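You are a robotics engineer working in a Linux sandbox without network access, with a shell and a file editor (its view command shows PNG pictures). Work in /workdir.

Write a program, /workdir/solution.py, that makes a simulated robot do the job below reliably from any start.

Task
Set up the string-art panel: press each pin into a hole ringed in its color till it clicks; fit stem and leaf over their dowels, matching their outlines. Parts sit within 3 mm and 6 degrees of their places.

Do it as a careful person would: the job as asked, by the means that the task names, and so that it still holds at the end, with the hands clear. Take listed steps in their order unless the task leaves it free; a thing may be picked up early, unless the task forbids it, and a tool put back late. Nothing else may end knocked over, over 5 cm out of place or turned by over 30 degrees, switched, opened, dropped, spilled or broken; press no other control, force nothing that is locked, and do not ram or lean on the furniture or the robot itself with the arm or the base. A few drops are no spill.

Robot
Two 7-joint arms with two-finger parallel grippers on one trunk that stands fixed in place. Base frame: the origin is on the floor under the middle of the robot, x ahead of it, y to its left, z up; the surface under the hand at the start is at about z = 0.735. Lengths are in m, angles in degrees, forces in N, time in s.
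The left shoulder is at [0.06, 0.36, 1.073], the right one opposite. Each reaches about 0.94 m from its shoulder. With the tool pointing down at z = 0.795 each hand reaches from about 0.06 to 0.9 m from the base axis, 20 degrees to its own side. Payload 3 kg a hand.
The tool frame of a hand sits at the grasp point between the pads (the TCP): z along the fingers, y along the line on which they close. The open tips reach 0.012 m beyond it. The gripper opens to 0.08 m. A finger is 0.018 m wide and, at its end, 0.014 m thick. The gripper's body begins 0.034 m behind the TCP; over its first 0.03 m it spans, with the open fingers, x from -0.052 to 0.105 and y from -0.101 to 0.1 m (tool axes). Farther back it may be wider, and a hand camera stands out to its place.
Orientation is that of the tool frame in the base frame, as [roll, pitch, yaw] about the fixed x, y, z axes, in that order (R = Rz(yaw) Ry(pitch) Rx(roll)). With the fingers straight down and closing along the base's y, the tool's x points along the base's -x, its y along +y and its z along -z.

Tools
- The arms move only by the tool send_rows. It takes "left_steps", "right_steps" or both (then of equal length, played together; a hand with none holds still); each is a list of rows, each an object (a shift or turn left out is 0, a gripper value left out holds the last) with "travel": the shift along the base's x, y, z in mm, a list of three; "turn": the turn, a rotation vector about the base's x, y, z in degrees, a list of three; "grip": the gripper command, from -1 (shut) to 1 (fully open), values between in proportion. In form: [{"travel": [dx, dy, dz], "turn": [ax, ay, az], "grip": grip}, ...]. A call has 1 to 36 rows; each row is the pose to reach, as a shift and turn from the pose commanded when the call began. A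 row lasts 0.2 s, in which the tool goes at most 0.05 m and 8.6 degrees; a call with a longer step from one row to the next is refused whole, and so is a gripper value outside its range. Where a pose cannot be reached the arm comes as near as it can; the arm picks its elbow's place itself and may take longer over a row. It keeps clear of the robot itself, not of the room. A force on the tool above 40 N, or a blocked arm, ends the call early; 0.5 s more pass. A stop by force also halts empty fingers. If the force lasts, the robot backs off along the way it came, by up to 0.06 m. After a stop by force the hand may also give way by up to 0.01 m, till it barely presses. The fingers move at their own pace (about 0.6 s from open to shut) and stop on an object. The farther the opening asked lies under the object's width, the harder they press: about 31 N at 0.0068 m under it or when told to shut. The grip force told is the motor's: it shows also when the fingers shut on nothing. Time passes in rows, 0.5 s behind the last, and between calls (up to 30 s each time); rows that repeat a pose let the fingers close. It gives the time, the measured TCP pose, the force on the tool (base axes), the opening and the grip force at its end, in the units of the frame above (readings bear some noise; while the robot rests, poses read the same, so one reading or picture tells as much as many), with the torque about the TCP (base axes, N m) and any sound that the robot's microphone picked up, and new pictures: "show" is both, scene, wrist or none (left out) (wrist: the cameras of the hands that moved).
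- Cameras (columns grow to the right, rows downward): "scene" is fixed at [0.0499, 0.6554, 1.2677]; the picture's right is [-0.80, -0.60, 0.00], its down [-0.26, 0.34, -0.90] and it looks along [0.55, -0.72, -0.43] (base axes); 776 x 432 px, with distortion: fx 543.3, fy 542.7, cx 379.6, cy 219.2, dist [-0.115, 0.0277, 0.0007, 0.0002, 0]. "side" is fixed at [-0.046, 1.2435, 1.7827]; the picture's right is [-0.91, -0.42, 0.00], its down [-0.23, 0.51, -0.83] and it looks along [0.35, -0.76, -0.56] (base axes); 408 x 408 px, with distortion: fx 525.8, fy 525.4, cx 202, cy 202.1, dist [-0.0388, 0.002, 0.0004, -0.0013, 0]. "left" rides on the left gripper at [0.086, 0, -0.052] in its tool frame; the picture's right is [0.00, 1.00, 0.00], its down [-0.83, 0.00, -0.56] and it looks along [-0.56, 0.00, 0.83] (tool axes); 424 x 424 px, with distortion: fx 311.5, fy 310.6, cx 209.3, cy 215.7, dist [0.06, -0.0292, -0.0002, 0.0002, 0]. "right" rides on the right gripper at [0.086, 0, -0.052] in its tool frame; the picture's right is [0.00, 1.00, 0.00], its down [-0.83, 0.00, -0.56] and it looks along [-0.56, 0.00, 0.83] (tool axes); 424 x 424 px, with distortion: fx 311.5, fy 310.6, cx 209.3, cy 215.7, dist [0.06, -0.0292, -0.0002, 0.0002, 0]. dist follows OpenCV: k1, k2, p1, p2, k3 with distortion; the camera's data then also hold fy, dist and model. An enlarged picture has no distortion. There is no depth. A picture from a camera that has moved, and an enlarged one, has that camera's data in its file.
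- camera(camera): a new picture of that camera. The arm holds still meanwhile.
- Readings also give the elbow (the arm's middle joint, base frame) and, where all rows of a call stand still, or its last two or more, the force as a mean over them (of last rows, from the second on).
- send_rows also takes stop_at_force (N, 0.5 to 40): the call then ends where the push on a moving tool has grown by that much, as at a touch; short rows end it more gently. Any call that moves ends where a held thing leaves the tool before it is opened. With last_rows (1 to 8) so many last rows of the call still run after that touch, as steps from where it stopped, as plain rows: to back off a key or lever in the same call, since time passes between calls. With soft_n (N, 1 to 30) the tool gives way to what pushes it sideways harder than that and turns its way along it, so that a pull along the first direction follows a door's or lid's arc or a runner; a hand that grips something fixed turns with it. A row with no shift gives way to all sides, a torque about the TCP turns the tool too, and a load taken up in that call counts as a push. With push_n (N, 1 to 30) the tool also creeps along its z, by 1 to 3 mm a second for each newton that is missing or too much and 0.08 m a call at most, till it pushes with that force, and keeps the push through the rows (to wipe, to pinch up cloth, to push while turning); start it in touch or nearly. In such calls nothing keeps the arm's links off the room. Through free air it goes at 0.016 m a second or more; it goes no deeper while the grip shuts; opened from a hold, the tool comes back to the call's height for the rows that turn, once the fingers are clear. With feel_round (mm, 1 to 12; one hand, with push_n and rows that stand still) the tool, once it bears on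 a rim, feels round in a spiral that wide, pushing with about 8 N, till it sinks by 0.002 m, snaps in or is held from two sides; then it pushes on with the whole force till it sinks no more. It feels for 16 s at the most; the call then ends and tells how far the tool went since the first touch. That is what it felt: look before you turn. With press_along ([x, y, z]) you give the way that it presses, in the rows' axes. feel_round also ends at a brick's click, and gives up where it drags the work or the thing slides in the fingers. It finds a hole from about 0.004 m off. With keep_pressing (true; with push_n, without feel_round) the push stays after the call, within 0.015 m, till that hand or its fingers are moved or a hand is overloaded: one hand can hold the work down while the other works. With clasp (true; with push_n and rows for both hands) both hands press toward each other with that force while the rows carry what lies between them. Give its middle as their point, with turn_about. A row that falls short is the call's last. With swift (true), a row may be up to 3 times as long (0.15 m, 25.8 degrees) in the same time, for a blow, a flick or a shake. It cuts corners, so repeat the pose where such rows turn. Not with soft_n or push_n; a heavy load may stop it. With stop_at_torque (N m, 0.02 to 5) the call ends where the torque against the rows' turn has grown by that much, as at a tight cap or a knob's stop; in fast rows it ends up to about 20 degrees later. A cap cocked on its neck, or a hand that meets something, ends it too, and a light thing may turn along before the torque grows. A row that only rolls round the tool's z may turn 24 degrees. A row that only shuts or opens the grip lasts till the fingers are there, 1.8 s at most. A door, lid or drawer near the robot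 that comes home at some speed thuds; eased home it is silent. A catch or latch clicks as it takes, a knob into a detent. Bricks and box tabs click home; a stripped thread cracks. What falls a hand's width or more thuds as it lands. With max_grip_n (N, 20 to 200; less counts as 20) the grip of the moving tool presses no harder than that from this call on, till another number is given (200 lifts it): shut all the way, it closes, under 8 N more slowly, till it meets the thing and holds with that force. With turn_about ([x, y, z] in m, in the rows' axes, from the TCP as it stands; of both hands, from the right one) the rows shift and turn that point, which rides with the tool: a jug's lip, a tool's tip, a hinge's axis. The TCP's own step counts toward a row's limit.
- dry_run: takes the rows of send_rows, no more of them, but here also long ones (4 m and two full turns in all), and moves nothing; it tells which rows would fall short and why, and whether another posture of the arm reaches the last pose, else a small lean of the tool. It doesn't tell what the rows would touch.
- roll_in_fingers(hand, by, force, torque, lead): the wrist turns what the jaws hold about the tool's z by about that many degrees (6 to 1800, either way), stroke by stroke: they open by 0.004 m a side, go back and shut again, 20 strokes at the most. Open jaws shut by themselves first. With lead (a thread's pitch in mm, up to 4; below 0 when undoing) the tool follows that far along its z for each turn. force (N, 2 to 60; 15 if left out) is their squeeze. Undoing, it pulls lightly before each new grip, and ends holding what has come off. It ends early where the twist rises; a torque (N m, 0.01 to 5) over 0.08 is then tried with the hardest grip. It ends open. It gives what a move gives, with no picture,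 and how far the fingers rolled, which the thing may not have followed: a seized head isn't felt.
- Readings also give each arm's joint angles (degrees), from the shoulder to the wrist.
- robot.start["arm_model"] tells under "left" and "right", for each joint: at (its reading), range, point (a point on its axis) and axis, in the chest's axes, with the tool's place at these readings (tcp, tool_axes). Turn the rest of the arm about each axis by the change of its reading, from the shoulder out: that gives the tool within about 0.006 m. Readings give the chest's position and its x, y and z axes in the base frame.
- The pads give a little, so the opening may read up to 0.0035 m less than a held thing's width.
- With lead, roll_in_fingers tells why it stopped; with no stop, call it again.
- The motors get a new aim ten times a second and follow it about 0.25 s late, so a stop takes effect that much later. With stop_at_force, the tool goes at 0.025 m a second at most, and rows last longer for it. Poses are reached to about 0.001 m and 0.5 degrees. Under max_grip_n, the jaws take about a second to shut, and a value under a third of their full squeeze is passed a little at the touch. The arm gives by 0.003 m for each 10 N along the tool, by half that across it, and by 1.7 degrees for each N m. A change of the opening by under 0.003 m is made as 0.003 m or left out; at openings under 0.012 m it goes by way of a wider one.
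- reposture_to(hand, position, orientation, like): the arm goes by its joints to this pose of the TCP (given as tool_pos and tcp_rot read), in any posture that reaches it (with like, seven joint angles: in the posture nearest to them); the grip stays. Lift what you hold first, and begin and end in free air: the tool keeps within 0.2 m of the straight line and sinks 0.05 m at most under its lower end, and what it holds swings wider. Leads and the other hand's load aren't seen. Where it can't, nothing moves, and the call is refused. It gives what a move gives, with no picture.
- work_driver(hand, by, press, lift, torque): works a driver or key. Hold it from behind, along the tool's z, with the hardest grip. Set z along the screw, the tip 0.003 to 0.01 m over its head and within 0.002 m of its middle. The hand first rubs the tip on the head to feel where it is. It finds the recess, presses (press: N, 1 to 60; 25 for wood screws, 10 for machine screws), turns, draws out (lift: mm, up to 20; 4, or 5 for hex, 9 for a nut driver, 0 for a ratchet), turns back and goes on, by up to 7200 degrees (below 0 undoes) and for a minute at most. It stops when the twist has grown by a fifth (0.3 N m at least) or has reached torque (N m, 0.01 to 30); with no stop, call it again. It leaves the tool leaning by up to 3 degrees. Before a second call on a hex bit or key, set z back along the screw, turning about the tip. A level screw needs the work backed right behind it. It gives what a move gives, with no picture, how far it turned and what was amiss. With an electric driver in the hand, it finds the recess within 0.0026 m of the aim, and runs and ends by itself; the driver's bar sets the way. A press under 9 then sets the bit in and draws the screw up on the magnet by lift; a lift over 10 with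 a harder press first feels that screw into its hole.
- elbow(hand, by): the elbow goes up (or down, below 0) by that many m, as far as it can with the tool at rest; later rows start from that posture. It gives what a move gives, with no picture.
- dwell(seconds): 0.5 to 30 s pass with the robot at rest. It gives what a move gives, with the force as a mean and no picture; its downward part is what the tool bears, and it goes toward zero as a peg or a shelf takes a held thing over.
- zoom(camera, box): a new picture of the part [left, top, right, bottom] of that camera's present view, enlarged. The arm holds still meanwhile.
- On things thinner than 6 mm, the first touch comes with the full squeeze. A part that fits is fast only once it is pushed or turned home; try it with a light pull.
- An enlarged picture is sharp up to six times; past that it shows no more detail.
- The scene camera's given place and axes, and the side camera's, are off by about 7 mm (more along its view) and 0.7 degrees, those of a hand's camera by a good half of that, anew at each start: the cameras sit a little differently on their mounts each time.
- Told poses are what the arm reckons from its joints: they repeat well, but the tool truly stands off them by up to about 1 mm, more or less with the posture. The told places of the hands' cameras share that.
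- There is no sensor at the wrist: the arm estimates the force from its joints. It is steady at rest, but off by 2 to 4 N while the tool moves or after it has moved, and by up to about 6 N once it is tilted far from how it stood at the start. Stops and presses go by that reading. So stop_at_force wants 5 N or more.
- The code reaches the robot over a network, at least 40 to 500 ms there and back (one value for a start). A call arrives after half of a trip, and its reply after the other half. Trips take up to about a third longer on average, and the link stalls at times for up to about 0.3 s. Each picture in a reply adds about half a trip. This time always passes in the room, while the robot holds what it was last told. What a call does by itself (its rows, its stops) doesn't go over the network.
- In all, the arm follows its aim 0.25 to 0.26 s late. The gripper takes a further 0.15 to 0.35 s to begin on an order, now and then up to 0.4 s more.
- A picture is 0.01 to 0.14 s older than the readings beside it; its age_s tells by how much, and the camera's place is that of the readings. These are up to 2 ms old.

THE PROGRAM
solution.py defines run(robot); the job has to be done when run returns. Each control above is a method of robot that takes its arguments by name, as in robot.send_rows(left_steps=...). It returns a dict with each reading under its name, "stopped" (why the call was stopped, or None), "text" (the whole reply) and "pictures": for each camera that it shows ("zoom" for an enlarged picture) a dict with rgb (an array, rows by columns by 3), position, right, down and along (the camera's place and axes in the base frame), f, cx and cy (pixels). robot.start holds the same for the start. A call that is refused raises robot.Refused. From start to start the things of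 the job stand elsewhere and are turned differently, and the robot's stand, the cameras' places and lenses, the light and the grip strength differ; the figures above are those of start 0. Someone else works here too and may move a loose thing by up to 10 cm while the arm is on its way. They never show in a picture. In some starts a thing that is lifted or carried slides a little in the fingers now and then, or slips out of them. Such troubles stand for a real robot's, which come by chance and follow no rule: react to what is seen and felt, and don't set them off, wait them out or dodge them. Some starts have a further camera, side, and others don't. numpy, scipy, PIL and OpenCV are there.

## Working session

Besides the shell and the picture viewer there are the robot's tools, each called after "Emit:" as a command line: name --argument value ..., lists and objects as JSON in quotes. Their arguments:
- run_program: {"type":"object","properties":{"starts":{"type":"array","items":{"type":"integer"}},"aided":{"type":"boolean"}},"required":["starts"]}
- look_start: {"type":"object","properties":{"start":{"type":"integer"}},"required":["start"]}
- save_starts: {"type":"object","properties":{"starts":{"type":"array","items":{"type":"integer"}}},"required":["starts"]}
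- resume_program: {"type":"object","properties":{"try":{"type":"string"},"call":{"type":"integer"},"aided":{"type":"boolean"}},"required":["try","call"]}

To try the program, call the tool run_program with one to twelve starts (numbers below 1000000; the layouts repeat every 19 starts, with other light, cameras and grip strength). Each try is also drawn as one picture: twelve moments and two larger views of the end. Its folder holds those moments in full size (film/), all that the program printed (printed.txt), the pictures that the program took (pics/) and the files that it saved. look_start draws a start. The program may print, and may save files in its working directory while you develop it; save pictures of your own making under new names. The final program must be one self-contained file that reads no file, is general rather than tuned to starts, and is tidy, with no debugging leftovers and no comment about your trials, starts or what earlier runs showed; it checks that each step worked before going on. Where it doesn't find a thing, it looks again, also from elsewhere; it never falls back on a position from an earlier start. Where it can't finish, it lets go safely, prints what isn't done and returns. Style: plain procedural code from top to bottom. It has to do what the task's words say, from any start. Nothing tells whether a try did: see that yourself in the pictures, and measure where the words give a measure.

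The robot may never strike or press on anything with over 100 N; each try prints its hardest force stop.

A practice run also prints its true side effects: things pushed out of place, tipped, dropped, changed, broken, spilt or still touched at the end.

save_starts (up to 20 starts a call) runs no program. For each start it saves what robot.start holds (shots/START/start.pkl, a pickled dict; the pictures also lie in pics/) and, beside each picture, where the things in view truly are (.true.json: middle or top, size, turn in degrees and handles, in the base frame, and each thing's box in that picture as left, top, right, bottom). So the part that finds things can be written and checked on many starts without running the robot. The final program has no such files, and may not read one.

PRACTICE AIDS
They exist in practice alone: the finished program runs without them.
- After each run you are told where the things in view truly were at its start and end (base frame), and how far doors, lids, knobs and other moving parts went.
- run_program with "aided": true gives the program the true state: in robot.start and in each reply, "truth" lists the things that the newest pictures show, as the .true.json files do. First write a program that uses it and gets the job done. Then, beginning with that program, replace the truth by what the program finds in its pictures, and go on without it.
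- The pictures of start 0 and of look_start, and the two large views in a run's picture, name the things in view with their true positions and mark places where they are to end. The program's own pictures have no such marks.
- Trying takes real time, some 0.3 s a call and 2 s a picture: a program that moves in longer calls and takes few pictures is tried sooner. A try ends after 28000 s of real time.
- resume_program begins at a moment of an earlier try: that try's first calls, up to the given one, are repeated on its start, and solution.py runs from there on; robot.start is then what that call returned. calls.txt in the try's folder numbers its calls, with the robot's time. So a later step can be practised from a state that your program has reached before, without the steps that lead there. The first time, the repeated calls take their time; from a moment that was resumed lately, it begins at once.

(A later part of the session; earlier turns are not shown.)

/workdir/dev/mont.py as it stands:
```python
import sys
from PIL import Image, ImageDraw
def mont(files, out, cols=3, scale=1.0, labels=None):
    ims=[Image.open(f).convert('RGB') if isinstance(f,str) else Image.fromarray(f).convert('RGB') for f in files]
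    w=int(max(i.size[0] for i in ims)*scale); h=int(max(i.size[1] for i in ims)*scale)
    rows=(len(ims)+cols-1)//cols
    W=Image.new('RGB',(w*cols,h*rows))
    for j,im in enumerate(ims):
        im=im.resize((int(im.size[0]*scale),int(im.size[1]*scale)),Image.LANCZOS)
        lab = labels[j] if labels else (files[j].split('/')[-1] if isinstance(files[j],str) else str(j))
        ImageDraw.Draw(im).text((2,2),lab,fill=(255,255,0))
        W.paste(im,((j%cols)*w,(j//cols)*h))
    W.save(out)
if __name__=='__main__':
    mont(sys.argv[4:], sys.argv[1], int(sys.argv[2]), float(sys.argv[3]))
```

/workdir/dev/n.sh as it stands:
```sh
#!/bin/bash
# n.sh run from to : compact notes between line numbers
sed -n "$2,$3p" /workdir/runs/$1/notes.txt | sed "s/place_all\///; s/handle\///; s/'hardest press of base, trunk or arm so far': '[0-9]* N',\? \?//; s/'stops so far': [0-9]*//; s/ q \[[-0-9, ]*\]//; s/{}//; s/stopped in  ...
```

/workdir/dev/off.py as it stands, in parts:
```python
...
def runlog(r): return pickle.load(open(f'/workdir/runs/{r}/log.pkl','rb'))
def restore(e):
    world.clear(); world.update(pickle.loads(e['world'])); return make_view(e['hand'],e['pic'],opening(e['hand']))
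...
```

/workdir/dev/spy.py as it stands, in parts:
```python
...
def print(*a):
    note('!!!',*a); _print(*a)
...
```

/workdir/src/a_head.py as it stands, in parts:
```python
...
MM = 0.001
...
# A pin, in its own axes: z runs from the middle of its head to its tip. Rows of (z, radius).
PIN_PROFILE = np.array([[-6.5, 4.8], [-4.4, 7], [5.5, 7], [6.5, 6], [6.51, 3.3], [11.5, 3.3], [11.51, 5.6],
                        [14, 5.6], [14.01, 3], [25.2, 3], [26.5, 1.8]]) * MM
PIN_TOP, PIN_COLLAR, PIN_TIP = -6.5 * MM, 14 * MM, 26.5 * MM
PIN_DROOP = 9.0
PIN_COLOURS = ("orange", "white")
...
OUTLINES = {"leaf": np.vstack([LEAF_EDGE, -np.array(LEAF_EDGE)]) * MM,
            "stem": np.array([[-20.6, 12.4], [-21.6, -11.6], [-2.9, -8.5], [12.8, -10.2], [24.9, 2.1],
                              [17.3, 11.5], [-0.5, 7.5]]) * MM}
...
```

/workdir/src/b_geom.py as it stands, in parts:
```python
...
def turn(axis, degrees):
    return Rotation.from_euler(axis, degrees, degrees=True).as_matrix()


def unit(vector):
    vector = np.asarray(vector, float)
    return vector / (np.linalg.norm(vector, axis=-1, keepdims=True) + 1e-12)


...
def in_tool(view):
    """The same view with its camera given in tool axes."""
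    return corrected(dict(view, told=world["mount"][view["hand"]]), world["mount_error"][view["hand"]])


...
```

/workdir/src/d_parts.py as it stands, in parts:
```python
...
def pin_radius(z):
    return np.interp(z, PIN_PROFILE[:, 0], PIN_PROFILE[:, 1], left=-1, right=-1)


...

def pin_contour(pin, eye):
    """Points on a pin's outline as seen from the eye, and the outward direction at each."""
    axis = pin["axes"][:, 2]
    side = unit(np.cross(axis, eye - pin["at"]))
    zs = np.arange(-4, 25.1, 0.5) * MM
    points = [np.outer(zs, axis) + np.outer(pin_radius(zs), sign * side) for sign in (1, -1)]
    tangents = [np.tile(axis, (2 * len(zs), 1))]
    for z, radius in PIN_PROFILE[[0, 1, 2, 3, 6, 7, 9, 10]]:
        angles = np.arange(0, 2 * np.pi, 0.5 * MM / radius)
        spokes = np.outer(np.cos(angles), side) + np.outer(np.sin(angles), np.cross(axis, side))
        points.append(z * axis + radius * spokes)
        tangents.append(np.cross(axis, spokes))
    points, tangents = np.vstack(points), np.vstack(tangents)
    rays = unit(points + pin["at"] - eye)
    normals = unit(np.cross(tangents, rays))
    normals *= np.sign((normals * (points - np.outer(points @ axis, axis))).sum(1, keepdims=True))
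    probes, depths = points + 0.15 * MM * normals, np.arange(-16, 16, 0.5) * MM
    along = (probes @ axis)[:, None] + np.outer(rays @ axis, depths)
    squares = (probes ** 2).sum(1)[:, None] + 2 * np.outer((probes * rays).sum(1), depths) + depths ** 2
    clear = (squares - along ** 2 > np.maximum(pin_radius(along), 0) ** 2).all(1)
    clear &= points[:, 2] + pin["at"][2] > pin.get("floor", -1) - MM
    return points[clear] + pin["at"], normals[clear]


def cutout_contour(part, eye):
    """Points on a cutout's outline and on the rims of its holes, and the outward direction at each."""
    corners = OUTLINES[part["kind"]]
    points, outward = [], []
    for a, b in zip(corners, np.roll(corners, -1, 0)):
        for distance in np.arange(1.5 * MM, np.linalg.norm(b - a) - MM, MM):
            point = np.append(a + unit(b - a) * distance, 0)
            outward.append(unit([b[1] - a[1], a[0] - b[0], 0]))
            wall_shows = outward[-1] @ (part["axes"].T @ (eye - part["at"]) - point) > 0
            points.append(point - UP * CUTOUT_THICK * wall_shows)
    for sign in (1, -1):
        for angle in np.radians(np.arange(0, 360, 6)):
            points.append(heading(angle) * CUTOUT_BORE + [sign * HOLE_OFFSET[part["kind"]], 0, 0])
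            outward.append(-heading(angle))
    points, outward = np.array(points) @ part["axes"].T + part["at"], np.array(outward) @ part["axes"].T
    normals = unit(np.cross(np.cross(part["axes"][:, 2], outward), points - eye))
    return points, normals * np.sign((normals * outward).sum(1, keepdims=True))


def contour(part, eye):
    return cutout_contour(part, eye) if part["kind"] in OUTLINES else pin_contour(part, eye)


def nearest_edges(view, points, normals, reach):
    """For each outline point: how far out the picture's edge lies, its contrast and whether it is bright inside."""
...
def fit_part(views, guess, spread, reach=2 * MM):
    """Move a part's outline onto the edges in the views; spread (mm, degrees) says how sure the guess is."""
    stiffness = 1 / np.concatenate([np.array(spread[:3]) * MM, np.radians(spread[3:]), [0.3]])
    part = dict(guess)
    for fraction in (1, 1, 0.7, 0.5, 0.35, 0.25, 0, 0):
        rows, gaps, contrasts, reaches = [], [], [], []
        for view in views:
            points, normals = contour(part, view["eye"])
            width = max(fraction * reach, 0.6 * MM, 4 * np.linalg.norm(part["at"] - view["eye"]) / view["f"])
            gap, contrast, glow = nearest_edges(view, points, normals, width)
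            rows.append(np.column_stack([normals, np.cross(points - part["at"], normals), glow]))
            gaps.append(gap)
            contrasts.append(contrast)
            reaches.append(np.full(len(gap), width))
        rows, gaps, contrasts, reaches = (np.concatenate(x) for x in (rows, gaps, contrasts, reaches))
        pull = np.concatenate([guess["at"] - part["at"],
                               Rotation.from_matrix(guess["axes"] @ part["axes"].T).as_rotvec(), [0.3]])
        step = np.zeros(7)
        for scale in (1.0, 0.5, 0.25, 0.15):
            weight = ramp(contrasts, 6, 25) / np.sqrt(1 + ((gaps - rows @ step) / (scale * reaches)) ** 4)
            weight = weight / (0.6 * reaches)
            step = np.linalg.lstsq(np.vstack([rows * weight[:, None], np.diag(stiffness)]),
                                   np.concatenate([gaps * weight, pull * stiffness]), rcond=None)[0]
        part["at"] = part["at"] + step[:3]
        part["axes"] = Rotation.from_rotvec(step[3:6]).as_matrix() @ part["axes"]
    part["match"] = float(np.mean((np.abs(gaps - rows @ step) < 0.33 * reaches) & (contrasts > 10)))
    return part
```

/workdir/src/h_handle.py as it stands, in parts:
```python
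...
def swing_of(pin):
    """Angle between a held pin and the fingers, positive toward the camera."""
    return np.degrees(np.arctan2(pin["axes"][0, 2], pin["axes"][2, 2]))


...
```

View /tmp/a.png

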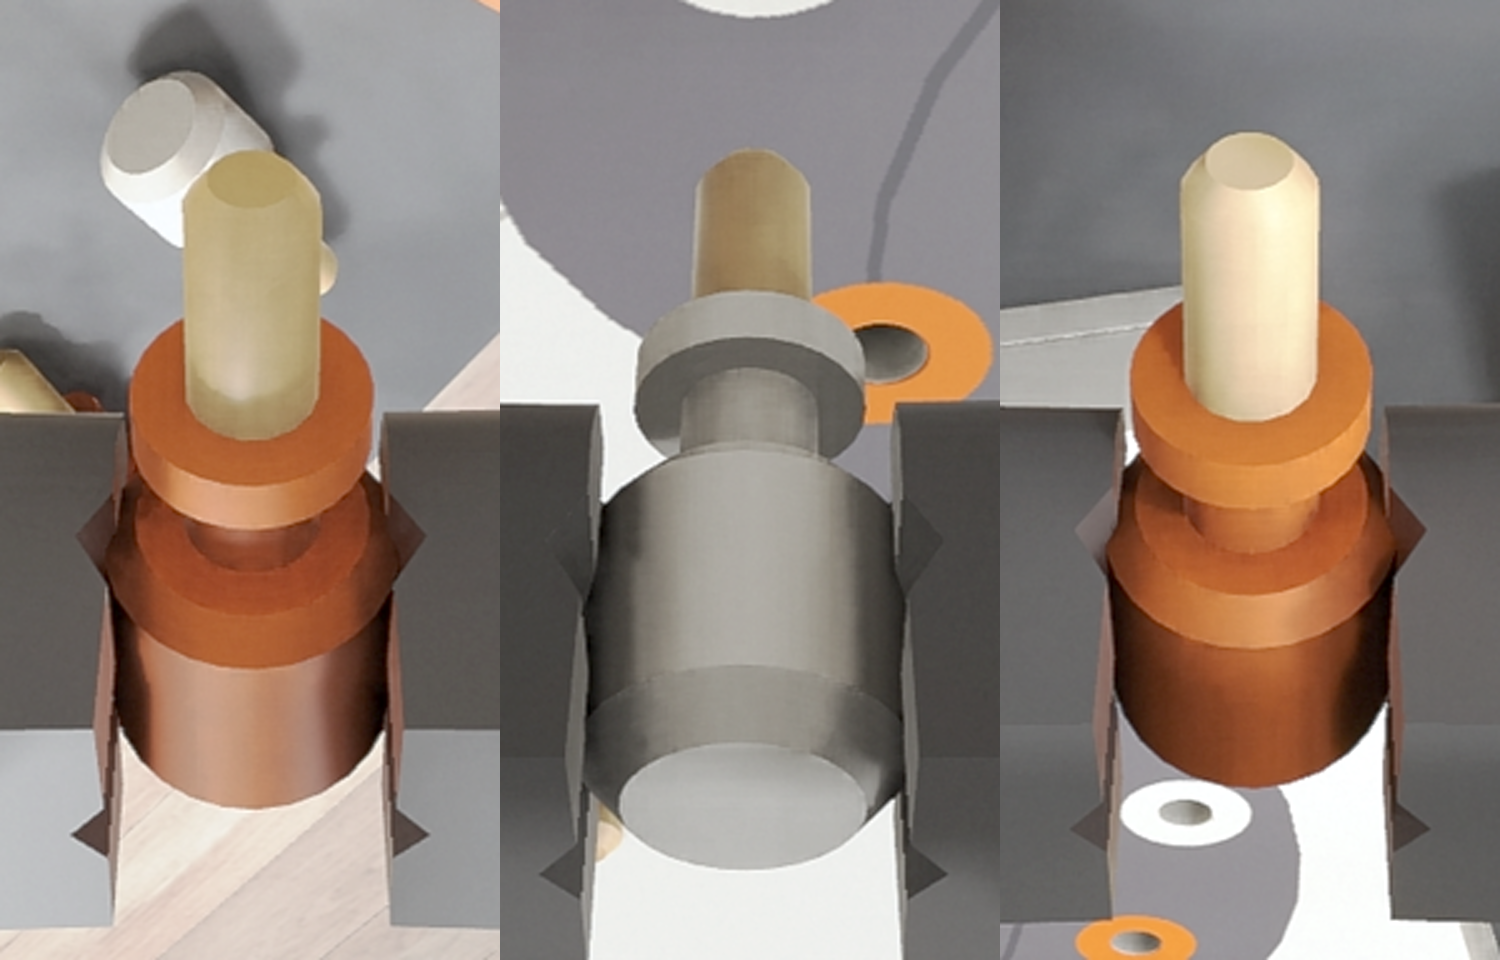

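```bash
cd /workdir/dev && cat > t16.py <<'EOF'
from off import *
import off
L={e['n']:e for e in runlog('010_start13')}
names='r0 z1 R z2 z3 r3 rn z4 rc z5 rs z6 rt'.split()
def prof(p):
    r0,z1,R,z2,z3,r3,rn,z4,rc,z5,rs,z6,rt=p
    return np.array([[-6.5,r0],[z1,R],[z2,R],[z3,r3],[z3+.01,rn],[z4,rn],[z4+.01,rc],[z5,rc],[z5+.01,rs],[z6,rs],[26.5,rt]])*MM
p=np.array([4.8,-4.4,7,4.8,6.5,5.5,3.1,11.5,5.5,14,2.9,24.6,1.8])
def samples(pin,eye,P):
    ax=pin['axes'][:,2]; side=unit(np.cross(ax,eye-pin['at'])); a0=np.arctan2(side@pin['axes'][:,1],side@pin['axes'][:,0])
    S=[(i,a) for i in range(11) for a in np.arange(0,2*np.pi,0.5*MM/P[i,1])]
    S+=[(i+t,a0+s) for i in (4,6,8) for t in np.arange(0.5*MM,P[i+1,0]-P[i,0],0.5*MM)/(P[i+1,0]-P[i,0]) for s in (0,np.pi)]
    S=np.array(S); loc=local(S,P); pts=loc@pin['axes'].T
    tan=np.where((S[:,:1]%1==0),np.cross(ax,pts),ax); rays=unit(pts+pin['at']-eye); n=unit(np.cross(tan,rays)); n*=np.sign((n*(pts-np.outer(pts@ax,ax))).sum(1,keepdims=True))
    d=np.arange(-20,-0.7,0.3)*MM; q=(pts+0.05*MM*n)[:,None]+rays[:,None]*d[:,None]; al=q@ax; rr=np.sqrt((q**2).sum(2)-al**2)
    ok=(rr>np.interp(al,P[:,0],P[:,1],left=-1,right=-1)).all(1)
    if 'floor' not in pin: ok&=np.abs(pts[:,1])<6*MM
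    return S[ok],n[ok]
def local(S,P):
    z=np.interp(S[:,0],np.arange(11),P[:,0]); r=np.interp(S[:,0],np.arange(11),P[:,1]); return np.column_stack([r*np.cos(S[:,1]),r*np.sin(S[:,1]),z])
def moved(pin,x): return dict(pin,at=pin['at']+x[:3]*MM,axes=Rotation.from_rotvec(x[3:6]*0.02).as_matrix()@pin['axes'])
D=[]
for n,e in L.items():
    if 'in_hand' in e['who'] and 'cutout' not in e['who'] or e['who'].endswith('pick/look') and n<590:
        v=restore(e); v=in_tool(v) if 'in_hand' in e['who'] else v
        D.append([n,v,e['fits'][0][2],e['fits'][0][0]])
for it,reach in enumerate((1.0,0.8,0.6,0.5,0.4,0.4)):
    M=[]
    for n,v,pin,g in D:
        S,nr=samples(pin,v['eye'],prof(p)); pts=local(S,prof(p))@pin['axes'].T+pin['at']
        gap,con,_=nearest_edges(v,pts,nr,reach*MM*(1.5 if 'floor' in pin else 1)); k=con>8
        S,nr,gap,pts=S[k],nr[k],gap[k],pts[k]
        Jp=np.column_stack([((local(S,prof(p+np.eye(13)[j]*.01))-local(S,prof(p)))@pin['axes'].T*nr).sum(1)/.01/MM for j in range(13)])
        M.append((Jp,np.column_stack([nr,np.cross(pts-pin['at'],nr)*0.02/MM]),gap/MM))
    A=np.zeros((sum(len(m[2]) for m in M),13+6*len(M))); b=np.concatenate([m[2] for m in M]); i=0
    for k,m in enumerate(M): A[i:i+len(m[2]),:13]=m[0]; A[i:i+len(m[2]),13+6*k:19+6*k]=m[1]; i+=len(m[2])
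    x=np.zeros(A.shape[1])
    for sc in (1,.5,.25,.15):
        w=1/(1+((b-A@x)/(sc*reach))**4); x=np.linalg.solve((A*w[:,None]).T@A+np.diag(np.r_[np.full(13,1.),np.full(6*len(M),0.02)]),A.T@(w*b))
    p=p+x[:13]
    for k,d in enumerate(D): d[2]=moved(d[2],x[13+6*k:19+6*k])
    print(dict(zip(names,p.round(2).tolist())),np.median(np.abs(b-A@x)).round(3))
i=0
for (n,v,pin,g),m in zip(D,M):
    r=(b-A@x)[i:i+len(m[2])]; i+=len(r)
    print(n,(pin['at']*1000).round(1),((pin['at']-g['at'])*1000).round(1),'swing %.1f %.1f'%(swing_of(pin),swing_of(g)) if 'floor' not in pin else 'droop %.1f'%np.degrees(np.arcsin(-pin['axes'][2,2])),'in %.2f'%np.mean(np.abs(r)<.1))
EOF
python3 t16.py
```

```text
{'r0': 4.99, 'z1': -4.42, 'R': 6.98, 'z2': 5.08, 'z3': 6.6, 'r3': 5.47, 'rn': 3.21, 'z4': 11.95, 'rc': 5.48, 'z5': 14.54, 'rs': 2.99, 'z6': 24.96, 'rt': 1.88} 0.035
{'r0': 5.0, 'z1': -4.44, 'R': 6.99, 'z2': 5.08, 'z3': 6.58, 'r3': 5.47, 'rn': 3.22, 'z4': 11.95, 'rc': 5.5, 'z5': 14.55, 'rs': 3.0, 'z6': 24.97, 'rt': 1.88} 0.028
{'r0': 5.0, 'z1': -4.45, 'R': 6.99, 'z2': 5.07, 'z3': 6.58, 'r3': 5.47, 'rn': 3.22, 'z4': 11.95, 'rc': 5.49, 'z5': 14.55, 'rs': 3.0, 'z6': 24.97, 'rt': 1.88} 0.025
{'r0': 5.0, 'z1': -4.45, 'R': 6.98, 'z2': 5.06, 'z3': 6.58, 'r3': 5.47, 'rn': 3.22, 'z4': 11.95, 'rc': 5.49, 'z5': 14.55, 'rs': 3.0, 'z6': 24.97, 'rt': 1.88} 0.025
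{'r0': 5.0, 'z1': -4.46, 'R': 6.98, 'z2': 5.05, 'z3': 6.58, 'r3': 5.47, 'rn': 3.23, 'z4': 11.95, 'rc': 5.49, 'z5': 14.55, 'rs': 3.0, 'z6': 24.97, 'rt': 1.88} 0.024
{'r0': 5.0, 'z1': -4.46, 'R': 6.98, 'z2': 5.05, 'z3': 6.58, 'r3': 5.47, 'rn': 3.23, 'z4': 11.95, 'rc': 5.49, 'z5': 14.55, 'rs': 3.0, 'z6': 24.97, 'rt': 1.88} 0.023
46 [ 552.9 -341.9  742.6] [-0.3 -0.3  0.1] droop 8.9 in 0.80
50 [-0.1 -0.1  5.9] [-0.3 -0.1  0. ] swing -78.9 -80.1 in 0.72
54 [-0.2 -0.1  5.9] [-1.4 -0.   1. ] swing -79.1 -77.5 in 0.73
66 [-0.  -0.1  5. ] [-0.1  0.1  1.1] swing -3.4 0.3 in 0.83
83 [-4.7 -0.   8.9] [-0.5  0.1  0.9] swing -0.8 -1.2 in 0.46
92 [ 0.  -0.1 -0.3] [ 2.8  0.  -1.5] swing 2.3 5.3 in 0.82
110 [ 608.2 -299.4  742.5] [-0.2 -0.1  0.1] droop 8.9 in 0.80
114 [-0.1 -0.1  6.3] [-0.  -0.1 -0.2] swing -81.5 -80.8 in 0.91
117 [-0.2 -0.1  6.3] [-1.1 -0.   0.7] swing -81.6 -77.5 in 0.89
129 [-0.  -0.1  3.7] [-0.4 -0.2  0.1] swing 0.0 0.3 in 0.84
147 [ 431.2 -174.4  742.5] [-0.2 -0.1  0.1] droop 8.5 in 0.87
151 [ 0.4 -0.1  5.5] [ 0.2 -0.1 -0.3] swing 81.5 80.9 in 0.86
163 [415.7 -31.2 742.1] [-0.   0.1 -0.2] droop 8.8 in 0.89
167 [-0.  -0.1  4.9] [-0.  -0.1 -0.6] swing 81.6 80.6 in 0.92
180 [690.   97.3 742.5] [-0.1  0.   0.1] droop 8.8 in 0.84
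194 [ 388.4 -117.8  741.5] [ 0.7 -0.2 -0.9] droop -0.0 in 0.87
198 [-0.6 -0.1  5.9] [-0.4 -0.1  0.3] swing -89.9 -88.4 in 0.91
202 [-0.4 -0.1  5.8] [-0.1  0.   0.1] swing -89.9 -89.5 in 0.91
221 [396.   17.9 742.2] [ 0.2 -0.1 -0.2] droop 8.9 in 0.82
225 [ 0.1 -0.1  5.4] [ 0.3 -0.1 -0.6] swing -80.9 -79.7 in 0.90
228 [ 0.2 -0.1  5.3] [ 2.9  0.1 -0.9] swing -80.9 -79.5 in 0.88
240 [ 0.2 -0.1  3.3] [-0.2  0.4 -0.3] swing 0.0 0.0 in 0.87
258 [382.2 -22.4 742.5] [-0.2  0.1  0.1] droop 8.6 in 0.84
262 [ 0.  -0.1  5.6] [ 0.4 -0.1 -0.1] swing 81.7 80.7 in 0.92
266 [-0.4 -0.1  5.8] [ 0.8  0.1 -0.3] swing 81.4 80.0 in 0.90
278 [ 1.6 -0.1  6. ] [0.8 0.2 1.6] swing 2.2 -0.1 in 0.86
296 [373.8  72.3 742.1] [ 0.  -0.  -0.3] droop 8.8 in 0.84
300 [-0.6 -0.1  6.4] [-0.2 -0.1 -0.1] swing -81.2 -80.1 in 0.93
303 [-0.6 -0.   6.4] [-1.3  0.   0.8] swing -81.3 -79.2 in 0.92
315 [ 0.6 -0.1  4.7] [0.3 0.3 1.6] swing -0.5 0.3 in 0.86
333 [674.2  -8.1 742.3] [-0.  -0.  -0.1] droop 8.9 in 0.85
337 [-0.1 -0.1  6.3] [-0.  -0.1 -0. ] swing -80.9 -80.2 in 0.92
340 [-0.1 -0.   6.3] [-1.4  0.   1. ] swing -80.9 -79.4 in 0.91
352 [ 0.6 -0.1  4.8] [-0.2 -0.1  1. ] swing -0.9 -0.3 in 0.88
370 [ 403.5 -172.7  741.8] [-0.3  0.5 -0.8] droop 0.0 in 0.76
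384 [ 407.2 -126.1  742.1] [-0.1  0.1 -0.3] droop 6.6 in 0.41
388 [ 1.5 -0.   5.4] [ 0.6 -0.  -0.7] swing -83.5 -80.4 in 0.57
391 [-1.4 -0.1  7.5] [-3.2 -0.1  2.3] swing -86.8 -81.4 in 0.57
403 [-1.7 -0.1  4.6] [-2.2  0.3  1.2] swing 4.6 -0.0 in 0.46
412 [ 0.6 -0.1  6.2] [ 1.9  0.  -0.8] swing -4.9 -2.5 in 0.84
448 [ 403.2 -203.4  741.4] [ 0.6  0.4 -0.9] droop -0.2 in 0.88
462 [ 403.7 -253.9  742.3] [-0.  -0.1 -0.1] droop 8.6 in 0.88
466 [-0.  -0.1  5.8] [-0.  -0.1 -0.3] swing 81.7 81.4 in 0.85
469 [-0.3 -0.1  6. ] [ 0.8  0.1 -0.4] swing 81.6 80.3 in 0.89
481 [ 0.9 -0.1  7.4] [0.2 0.5 3.2] swing 1.7 0.0 in 0.86
526 [408.7 -63.9 742. ] [-0.   0.1 -0.2] droop 8.9 in 0.87
530 [ 0.3 -0.   5.6] [-0.2 -0.  -0.6] swing 82.0 81.1 in 0.90
534 [ 0.2 -0.1  5.7] [ 0.8  0.  -0.3] swing 82.0 80.3 in 0.89
546 [ 1.4 -0.1  6.6] [ 0.7 -0.1  1.6] swing 2.2 -0.3 in 0.80
565 [ 420.7 -184.4  741.3] [-0.3  0.8 -0.9] droop 0.0 in 0.84
569 [ 0.7 -0.   5.9] [-0.3 -0.   0.3] swing 90.3 83.3 in 0.88
572 [ 0.3 -0.   6.1] [-0.4  0.   0.3] swing 90.1 90.1 in 0.84
584 [ 1.  -0.1  6.3] [0.4 0.3 1.4] swing 1.3 -0.1 in 0.86
```

```bash
cd /workdir && python3 - <<'EOF'
import re
p='src/a_head.py'; s=open(p).read()
a=s.index('PIN_PROFILE = '); b=s.index('PIN_DROOP')
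s=s[:a]+'''PIN_PROFILE = np.array([[-6.5, 5], [-4.5, 7], [5, 7], [6.5, 5.5], [6.51, 3.2], [12, 3.2], [12.01, 5.5],
                        [14.5, 5.5], [14.51, 3], [25, 3], [26.5, 1.9]]) * MM
PIN_TOP, PIN_COLLAR, PIN_TIP = -6.5 * MM, 14.5 * MM, 26.5 * MM
'''+s[b:]
open(p,'w').write(s)
p='src/d_parts.py'; s=open(p).read()
a=s.index('def pin_contour'); b=s.index('def cutout_contour')
s=s[:a]+'''def pin_contour(pin, eye, detailed):
    """Points on a pin's outline (if detailed, also on its rims) as seen from the eye, and the outward directions."""
    axis = pin["axes"][:, 2]
    side = unit(np.cross(axis, eye - pin["at"]))
    zs = np.arange(-4.25, 25, 0.5) * MM
    points = [np.outer(zs, axis) + np.outer(pin_radius(zs), sign * side) for sign in (1, -1)]
    tangents = [np.tile(axis, (2 * len(zs), 1))]
    for z, radius in PIN_PROFILE:
        angles = np.arange(0, 2 * np.pi, 0.5 * MM / radius)
        spokes = np.outer(np.cos(angles), side) + np.outer(np.sin(angles), np.cross(axis, side))
        points.append(z * axis + radius * spokes)
        tangents.append(np.cross(axis, spokes))
    points, tangents = np.vstack(points), np.vstack(tangents)
    rays = unit(points + pin["at"] - eye)
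    normals = unit(np.cross(tangents, rays))
    normals *= np.sign((normals * (points - np.outer(points @ axis, axis))).sum(1, keepdims=True))
    probes, depths = points + 0.12 * MM * normals, np.arange(-18, -0.7 if detailed else 18, 0.5) * MM
    along = (probes @ axis)[:, None] + np.outer(rays @ axis, depths)
    squares = (probes ** 2).sum(1)[:, None] + 2 * np.outer((probes * rays).sum(1), depths) + depths ** 2
    clear = (squares - along ** 2 > np.maximum(pin_radius(along), 0) ** 2).all(1)
    clear &= points[:, 2] + pin["at"][2] > pin["floor"] - MM if "floor" in pin else np.abs(points[:, 1]) < 6 * MM
    return points[clear] + pin["at"], normals[clear]


'''+s[b:]
s=s.replace('''def contour(part, eye):
    return cutout_contour(part, eye) if part["kind"] in OUTLINES else pin_contour(part, eye)''','''def contour(part, eye, detailed=False):
    return cutout_contour(part, eye) if part["kind"] in OUTLINES else pin_contour(part, eye, detailed)''')
s=s.replace('''            points, normals = contour(part, view["eye"])
            width = max(fraction * reach, 0.6 * MM, 4 * np.linalg.norm(part["at"] - view["eye"]) / view["f"])
''','''            width = max(fraction * reach, 0.5 * MM, 4 * np.linalg.norm(part["at"] - view["eye"]) / view["f"])
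            points, normals = contour(part, view["eye"], width < 0.8 * MM)
''')
open(p,'w').write(s)
EOF
cd dev; cat > t17.py <<'EOF'
from off import *
L={e['n']:e for e in runlog(sys.argv[1])}
for n,e in L.items():
    if 'in_hand' in e['who']:
        v=in_tool(restore(e)); g=e['fits'][0][0]; t=time.time(); F=[]
        across=np.cross(unit(g['at']-v['eye']),[0,1,0])
        for tilt,sh in itertools.product((0,-10,10),(0,-2,2,-4,4)):
            F.append(fit_part([v],dict(g,at=g['at']+across*sh*MM,axes=turn('y',tilt)@g['axes']),[3,1,3,4,10,6]))
        b=max(F,key=lambda f:f['match']); wrong=[f['match'] for f in F if np.linalg.norm(f['at']-b['at'])>0.7*MM]
        print(n,g['kind'],(b['at']*1e3).round(1),'sw %.1f'%swing_of(b),'best %.2f first %.2f'%(b['match'],F[0]['match']),'n wrong',len(wrong),'max wrong %.2f'%max(wrong,default=0),'%.2fs'%((time.time()-t)/15))
EOF
export OMP_NUM_THREADS=1; python3 t17.py 010_start13
```

```text
50 white [-0.5 -0.1  6.1] sw -79.1 best 0.74 first 0.74 n wrong 11 max wrong 0.56 0.02s
54 white [ 0.3 -0.1  5.5] sw -81.0 best 0.86 first 0.74 n wrong 11 max wrong 0.74 0.02s
66 white [ 0.2 -0.1  4.9] sw -3.7 best 0.84 first 0.84 n wrong 7 max wrong 0.40 0.03s
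83 white [ 0.1 -0.1 -0.4] sw 2.1 best 0.80 first 0.28 n wrong 9 max wrong 0.34 0.03s
92 white [ 0.2 -0.1 -0.4] sw 2.1 best 0.83 first 0.83 n wrong 8 max wrong 0.36 0.03s
114 white [-0.5 -0.1  6.5] sw -81.6 best 0.87 first 0.73 n wrong 13 max wrong 0.77 0.02s
117 white [-0.4 -0.1  6.4] sw -81.6 best 0.85 first 0.75 n wrong 13 max wrong 0.76 0.02s
129 white [ 0.2 -0.1  3.6] sw -0.3 best 0.87 first 0.87 n wrong 7 max wrong 0.45 0.03s
151 white [ 0.1 -0.1  5.7] sw 81.3 best 0.86 first 0.85 n wrong 7 max wrong 0.41 0.03s
167 orange [-0. -0.  5.] sw 81.7 best 0.88 first 0.88 n wrong 5 max wrong 0.41 0.03s
198 orange [-0.7 -0.1  5.9] sw -89.9 best 0.90 first 0.90 n wrong 5 max wrong 0.54 0.02s
202 orange [-0.7 -0.1  5.9] sw -89.9 best 0.93 first 0.93 n wrong 8 max wrong 0.53 0.02s
225 white [-0.  -0.1  5.5] sw -80.9 best 0.86 first 0.41 n wrong 14 max wrong 0.56 0.02s
228 white [-0.1 -0.1  5.5] sw -80.9 best 0.87 first 0.87 n wrong 10 max wrong 0.76 0.02s
240 white [ 0.2 -0.1  3.2] sw -0.1 best 0.89 first 0.89 n wrong 8 max wrong 0.45 0.03s
262 orange [-0.2 -0.1  5.8] sw 81.6 best 0.89 first 0.89 n wrong 5 max wrong 0.45 0.03s
266 orange [-0.2 -0.1  5.8] sw 81.5 best 0.77 first 0.77 n wrong 4 max wrong 0.31 0.03s
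278 orange [ 1.8 -0.1  5.9] sw 2.0 best 0.86 first 0.86 n wrong 6 max wrong 0.32 0.03s
300 orange [-0.8 -0.1  6.5] sw -81.3 best 0.92 first 0.92 n wrong 14 max wrong 0.47 0.02s
303 orange [-0.8 -0.1  6.5] sw -81.3 best 0.92 first 0.92 n wrong 10 max wrong 0.76 0.02s
315 orange [ 0.9 -0.1  4.5] sw -0.7 best 0.82 first 0.82 n wrong 6 max wrong 0.30 0.03s
337 orange [-0.3 -0.1  6.4] sw -81.0 best 0.89 first 0.88 n wrong 9 max wrong 0.74 0.03s
340 orange [-0.3 -0.1  6.4] sw -81.0 best 0.91 first 0.91 n wrong 9 max wrong 0.77 0.03s
352 orange [ 0.8 -0.1  4.7] sw -1.0 best 0.86 first 0.86 n wrong 4 max wrong 0.43 0.03s
388 white [-0.2 -0.1  6.5] sw -89.8 best 0.91 first 0.57 n wrong 11 max wrong 0.57 0.03s
391 white [-0.2 -0.1  6.5] sw -89.8 best 0.88 first 0.52 n wrong 11 max wrong 0.58 0.02s
403 white [ 0.8 -0.1  6. ] sw -5.1 best 0.89 first 0.35 n wrong 9 max wrong 0.37 0.03s
412 white [ 0.7 -0.1  6.1] sw -5.0 best 0.84 first 0.84 n wrong 10 max wrong 0.40 0.03s
466 white [-0.1 -0.1  6. ] sw 81.8 best 0.83 first 0.83 n wrong 7 max wrong 0.43 0.03s
469 white [-0.2 -0.1  6. ] sw 81.7 best 0.84 first 0.84 n wrong 5 max wrong 0.40 0.03s
481 white [ 1.  -0.1  7.3] sw 1.6 best 0.90 first 0.35 n wrong 8 max wrong 0.35 0.03s
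530 orange [ 0.3 -0.   5.7] sw 82.0 best 0.81 first 0.81 n wrong 5 max wrong 0.36 0.03s
534 orange [ 0.3 -0.1  5.7] sw 82.1 best 0.84 first 0.84 n wrong 5 max wrong 0.39 0.03s
546 orange [ 1.6 -0.   6.5] sw 2.0 best 0.82 first 0.82 n wrong 8 max wrong 0.29 0.03s
569 orange [ 0.6 -0.   5.9] sw 90.3 best 0.83 first 0.83 n wrong 6 max wrong 0.37 0.03s
572 orange [ 0.6 -0.   6. ] sw 90.3 best 0.78 first 0.78 n wrong 3 max wrong 0.31 0.03s
584 orange [ 1.3 -0.1  6.1] sw 1.1 best 0.91 first 0.91 n wrong 7 max wrong 0.35 0.03s
610 stem [-0.8 -0.1  1.4] sw -179.5 best 0.81 first 0.81 n wrong 12 max wrong 0.45 0.04s
638 leaf [-0.2 -0.   2.3] sw 180.0 best 0.94 first 0.94 n wrong 9 max wrong 0.43 0.04s
648 leaf [ 4.9 -0.1  2.6] sw 179.1 best 0.92 first 0.92 n wrong 9 max wrong 0.35 0.04s
658 leaf [ 5.  -0.   2.5] sw 179.1 best 0.91 first 0.90 n wrong 7 max wrong 0.42 0.04s
```

```bash
cd /workdir && grep -n "^609 \|^671 " runs/010_start13/notes.txt | cut -c1-30; a=$(grep -n "^609 " runs/010_start13/notes.txt | cut -d: -f1); dev/n.sh 010_start13 $a 2000 200 | grep -v "inspect\|pick\|over_the"
```

```text
741:609 940.6 place_all/handle
812:671 place_all/handle/fit_c
609 940.6 fit_cutout/travel R 2 [0.6119, -0.1418, 0.8222] [-176.2, -0.8, -0.4] F [-1.0, -0.4, 1.3] w 0.0184 26.9 
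610 fit_cutout/in_hand/look zoom right [89, 192, 321, 424]
   fit stem [-0.8, -0.1, 1.5] ax [1.0, 0.002, -0.009] d [-0.0, -0.1, 0.0] m 0.81
611 fit_cutout/look zoom right [139, 142, 273, 276]
612 942.2 fit_cutout R 3 [0.6254, -0.1418, 0.7889] [-176.7, -0.8, -0.4] F [-2.0, 0.2, 3.2] w 0.0184 27.0 
613 943.2 fit_cutout R 2 [0.6256, -0.1415, 0.7789] [-176.7, -0.8, -0.4] F [-2.2, 0.0, 3.2] w 0.0184 27.8 
614 944.8 fit_cutout/press_home R 4 [0.6253, -0.1417, 0.773] [-176.7, -0.8, -0.4] F [-2.4, -1.3, 2.5] w 0.0184 26.3 
615 946.4 fit_cutout/press_home R 5 [0.6254, -0.1416, 0.7663] [-176.7, -0.8, -0.4] F [-2.3, -1.9, 2.3] w 0.0184 26.7 
616 947.4 fit_cutout/press_home R 2 [0.6254, -0.1415, 0.7663] [-176.7, -0.6, -0.3] F [-3.9, -2.3, 5.8] w 0.0184 26.9 
617 948.4 fit_cutout/press_home R 2 [0.6255, -0.1415, 0.7662] [-176.7, -0.6, -0.2] F [-5.8, -2.8, 10.6] w 0.0184 27.2 
618 949.4 fit_cutout/press_home R 2 [0.6257, -0.1414, 0.7662] [-176.7, -0.5, -0.2] F [-7.0, -3.5, 14.6] w 0.0184 26.7 
619 950.6 fit_cutout/press_home R 3 [0.6247, -0.1416, 0.7665] [-176.7, -0.8, -0.4] F [-2.8, -1.5, 2.6] w 0.0184 27.1 
620 952.1 fit_cutout/set_opening R 2 [0.6255, -0.1416, 0.7665] [-176.7, -0.8, -0.4] F [-2.7, -1.1, 1.9] w 0.0264 0.1 
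621 953.3 fit_cutout R 3 [0.6249, -0.1417, 0.8122] [-176.7, -0.8, -0.4] F [-2.3, -0.3, 0.8] w 0.0264 0.0 
622 fit_cutout/look zoom right [121, 179, 291, 349]
   fit stem [625.0, -141.6, 764.5] ax [0.998, 0.054, 0.008] d [0.4, 0.7, -0.5] m 0.88
   fit leaf [506.0, -421.7, 747.0] ax [0.66, 0.751, -0.007] d [0.0, 1.1, -0.0] m 1.00
   fit leaf [506.0, -421.6, 746.8] ax [0.655, 0.756, -0.005] d [0.0, 0.1, -0.1] m 0.91
636 979.4 fit_cutout/travel R 20 [0.6346, -0.2027, 0.8252] [-64.6, -0.6, -0.5] F [-1.6, 0.1, 1.2] w 0.0268 27.2 
637 980.4 fit_cutout/travel R 2 [0.6346, -0.2028, 0.8228] [-64.6, -0.6, -0.4] F [-2.3, 0.0, 1.6] w 0.0268 27.2 
638 fit_cutout/in_hand/look zoom right [89, 192, 321, 424]
   fit leaf [-0.2, -0.0, 2.3] ax [-1.0, 0.003, -0.001] d [-0.7, -0.0, 0.5] m 0.94
639 fit_cutout/look zoom right [139, 143, 271, 275]
640 981.9 fit_cutout R 3 [0.6288, -0.1915, 0.7903] [-64.6, 0.0, -0.0] F [-0.5, 0.0, 2.0] w 0.0268 27.0 
641 983.0 fit_cutout R 2 [0.629, -0.1915, 0.7799] [-64.6, 0.0, -0.0] F [-1.3, 1.1, 2.0] w 0.0268 27.2 
642 984.4 fit_cutout/press_home R 4 [0.6294, -0.1922, 0.7756] [-64.6, -0.1, -0.0] F [-0.3, -0.6, 4.3] w 0.0268 27.0 
!!! not on
646 995.2 fit_cutout/travel R 20 [0.6345, -0.2021, 0.8251] [-64.6, -0.4, 0.1] F [-0.4, 0.4, 3.6] w 0.0268 26.8 
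647 996.2 fit_cutout/travel R 2 [0.6348, -0.2021, 0.8234] [-64.5, -0.3, 0.1] F [-0.3, -0.2, 3.1] w 0.0268 26.6 
648 fit_cutout/in_hand/look zoom right [90, 194, 320, 424]
   fit leaf [4.9, -0.1, 2.6] ax [-1.0, 0.017, -0.016] d [5.1, -0.0, 0.2] m 0.92
649 fit_cutout/look zoom right [139, 144, 271, 276]
650 997.8 fit_cutout R 3 [0.6315, -0.1964, 0.7898] [-65.6, 0.7, -0.0] F [-0.9, -0.2, 1.0] w 0.0268 27.4 
651 998.8 fit_cutout R 2 [0.6313, -0.1962, 0.7801] [-65.5, 0.7, -0.0] F [-1.8, -0.1, 1.6] w 0.0268 26.8 
652 1000.2 fit_cutout/press_home R 4 [0.6312, -0.1959, 0.7767] [-65.5, 0.7, -0.1] F [-3.0, -0.3, 6.0] w 0.0268 26.9 
!!! not on
656 1010.9 fit_cutout/travel R 20 [0.6357, -0.2094, 0.8258] [-66.2, 0.7, -0.1] F [-1.1, -0.3, 1.0] w 0.0268 26.8 
657 1012.0 fit_cutout/travel R 2 [0.6355, -0.209, 0.8231] [-66.2, 0.7, -0.2] F [-0.9, 0.3, 0.8] w 0.0268 26.9 
658 fit_cutout/in_hand/look zoom right [86, 186, 324, 424]
   fit leaf [5.0, -0.0, 2.5] ax [-1.0, 0.018, -0.016] d [0.1, 0.1, -0.1] m 0.90
659 fit_cutout/look zoom right [138, 136, 272, 270]
660 1013.5 fit_cutout R 3 [0.6313, -0.1962, 0.7903] [-65.7, 0.8, -0.2] F [-1.1, 0.3, 1.5] w 0.0268 26.4 
661 1014.6 fit_cutout R 2 [0.6313, -0.196, 0.78] [-65.7, 0.8, -0.1] F [-2.3, -0.2, 1.0] w 0.0268 27.5 
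662 1016.0 fit_cutout/press_home R 4 [0.6316, -0.1969, 0.7749] [-65.7, 0.8, -0.2] F [-1.7, -0.6, 1.6] w 0.0268 27.8 
663 1017.6 fit_cutout/press_home R 5 [0.6314, -0.196, 0.7671] [-65.7, 0.8, -0.2] F [-2.2, 0.6, 1.0] w 0.0268 27.2 
664 1018.6 fit_cutout/press_home R 2 [0.6315, -0.1959, 0.7667] [-65.7, 0.8, -0.1] F [-2.9, 0.7, 4.9] w 0.0268 27.2 
665 1019.6 fit_cutout/press_home R 2 [0.6315, -0.1959, 0.7667] [-65.7, 0.8, -0.1] F [-3.9, 0.6, 8.3] w 0.0268 27.0 
666 1020.6 fit_cutout/press_home R 2 [0.6316, -0.1959, 0.7667] [-65.7, 0.8, -0.1] F [-5.8, 0.5, 12.8] w 0.0268 27.3 
667 1021.6 fit_cutout/press_home R 2 [0.6318, -0.196, 0.7664] [-65.7, 0.9, -0.1] F [-7.1, 0.3, 16.7] w 0.0268 27.0 
668 1023.0 fit_cutout/press_home R 4 [0.6313, -0.1961, 0.7674] [-65.7, 0.8, -0.2] F [-1.7, 0.7, 1.0] w 0.0268 27.2 
669 1024.5 fit_cutout/set_opening R 2 [0.6314, -0.1961, 0.7674] [-65.7, 0.8, -0.2] F [-1.8, 1.0, 1.1] w 0.0348 0.1 
670 1025.7 fit_cutout R 3 [0.6311, -0.1964, 0.8135] [-65.7, 0.8, -0.2] F [-1.3, 0.4, 1.0] w 0.0348 0.2 
671 fit_cutout/look zoom right [121, 170, 291, 340]
   fit leaf [629.2, -191.8, 764.3] ax [0.426, -0.905, -0.005] d [-0.3, 0.6, -0.7] m 0.84
672 1026.9 make_way/travel/rise R 2 [0.631, -0.1956, 0.8258] [-65.7, 0.8, -0.2] F [-1.4, -0.1, 0.9] w 0.0348 0.0 
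673 1030.3 make_way/travel R 14 [0.4499, -0.4692, 1.0009] [0.1, -0.0, 0.1] F [-1.3, -0.8, 1.7] w 0.0348 0.1 
!!! Not done: []
real time 785.6470878124237
```

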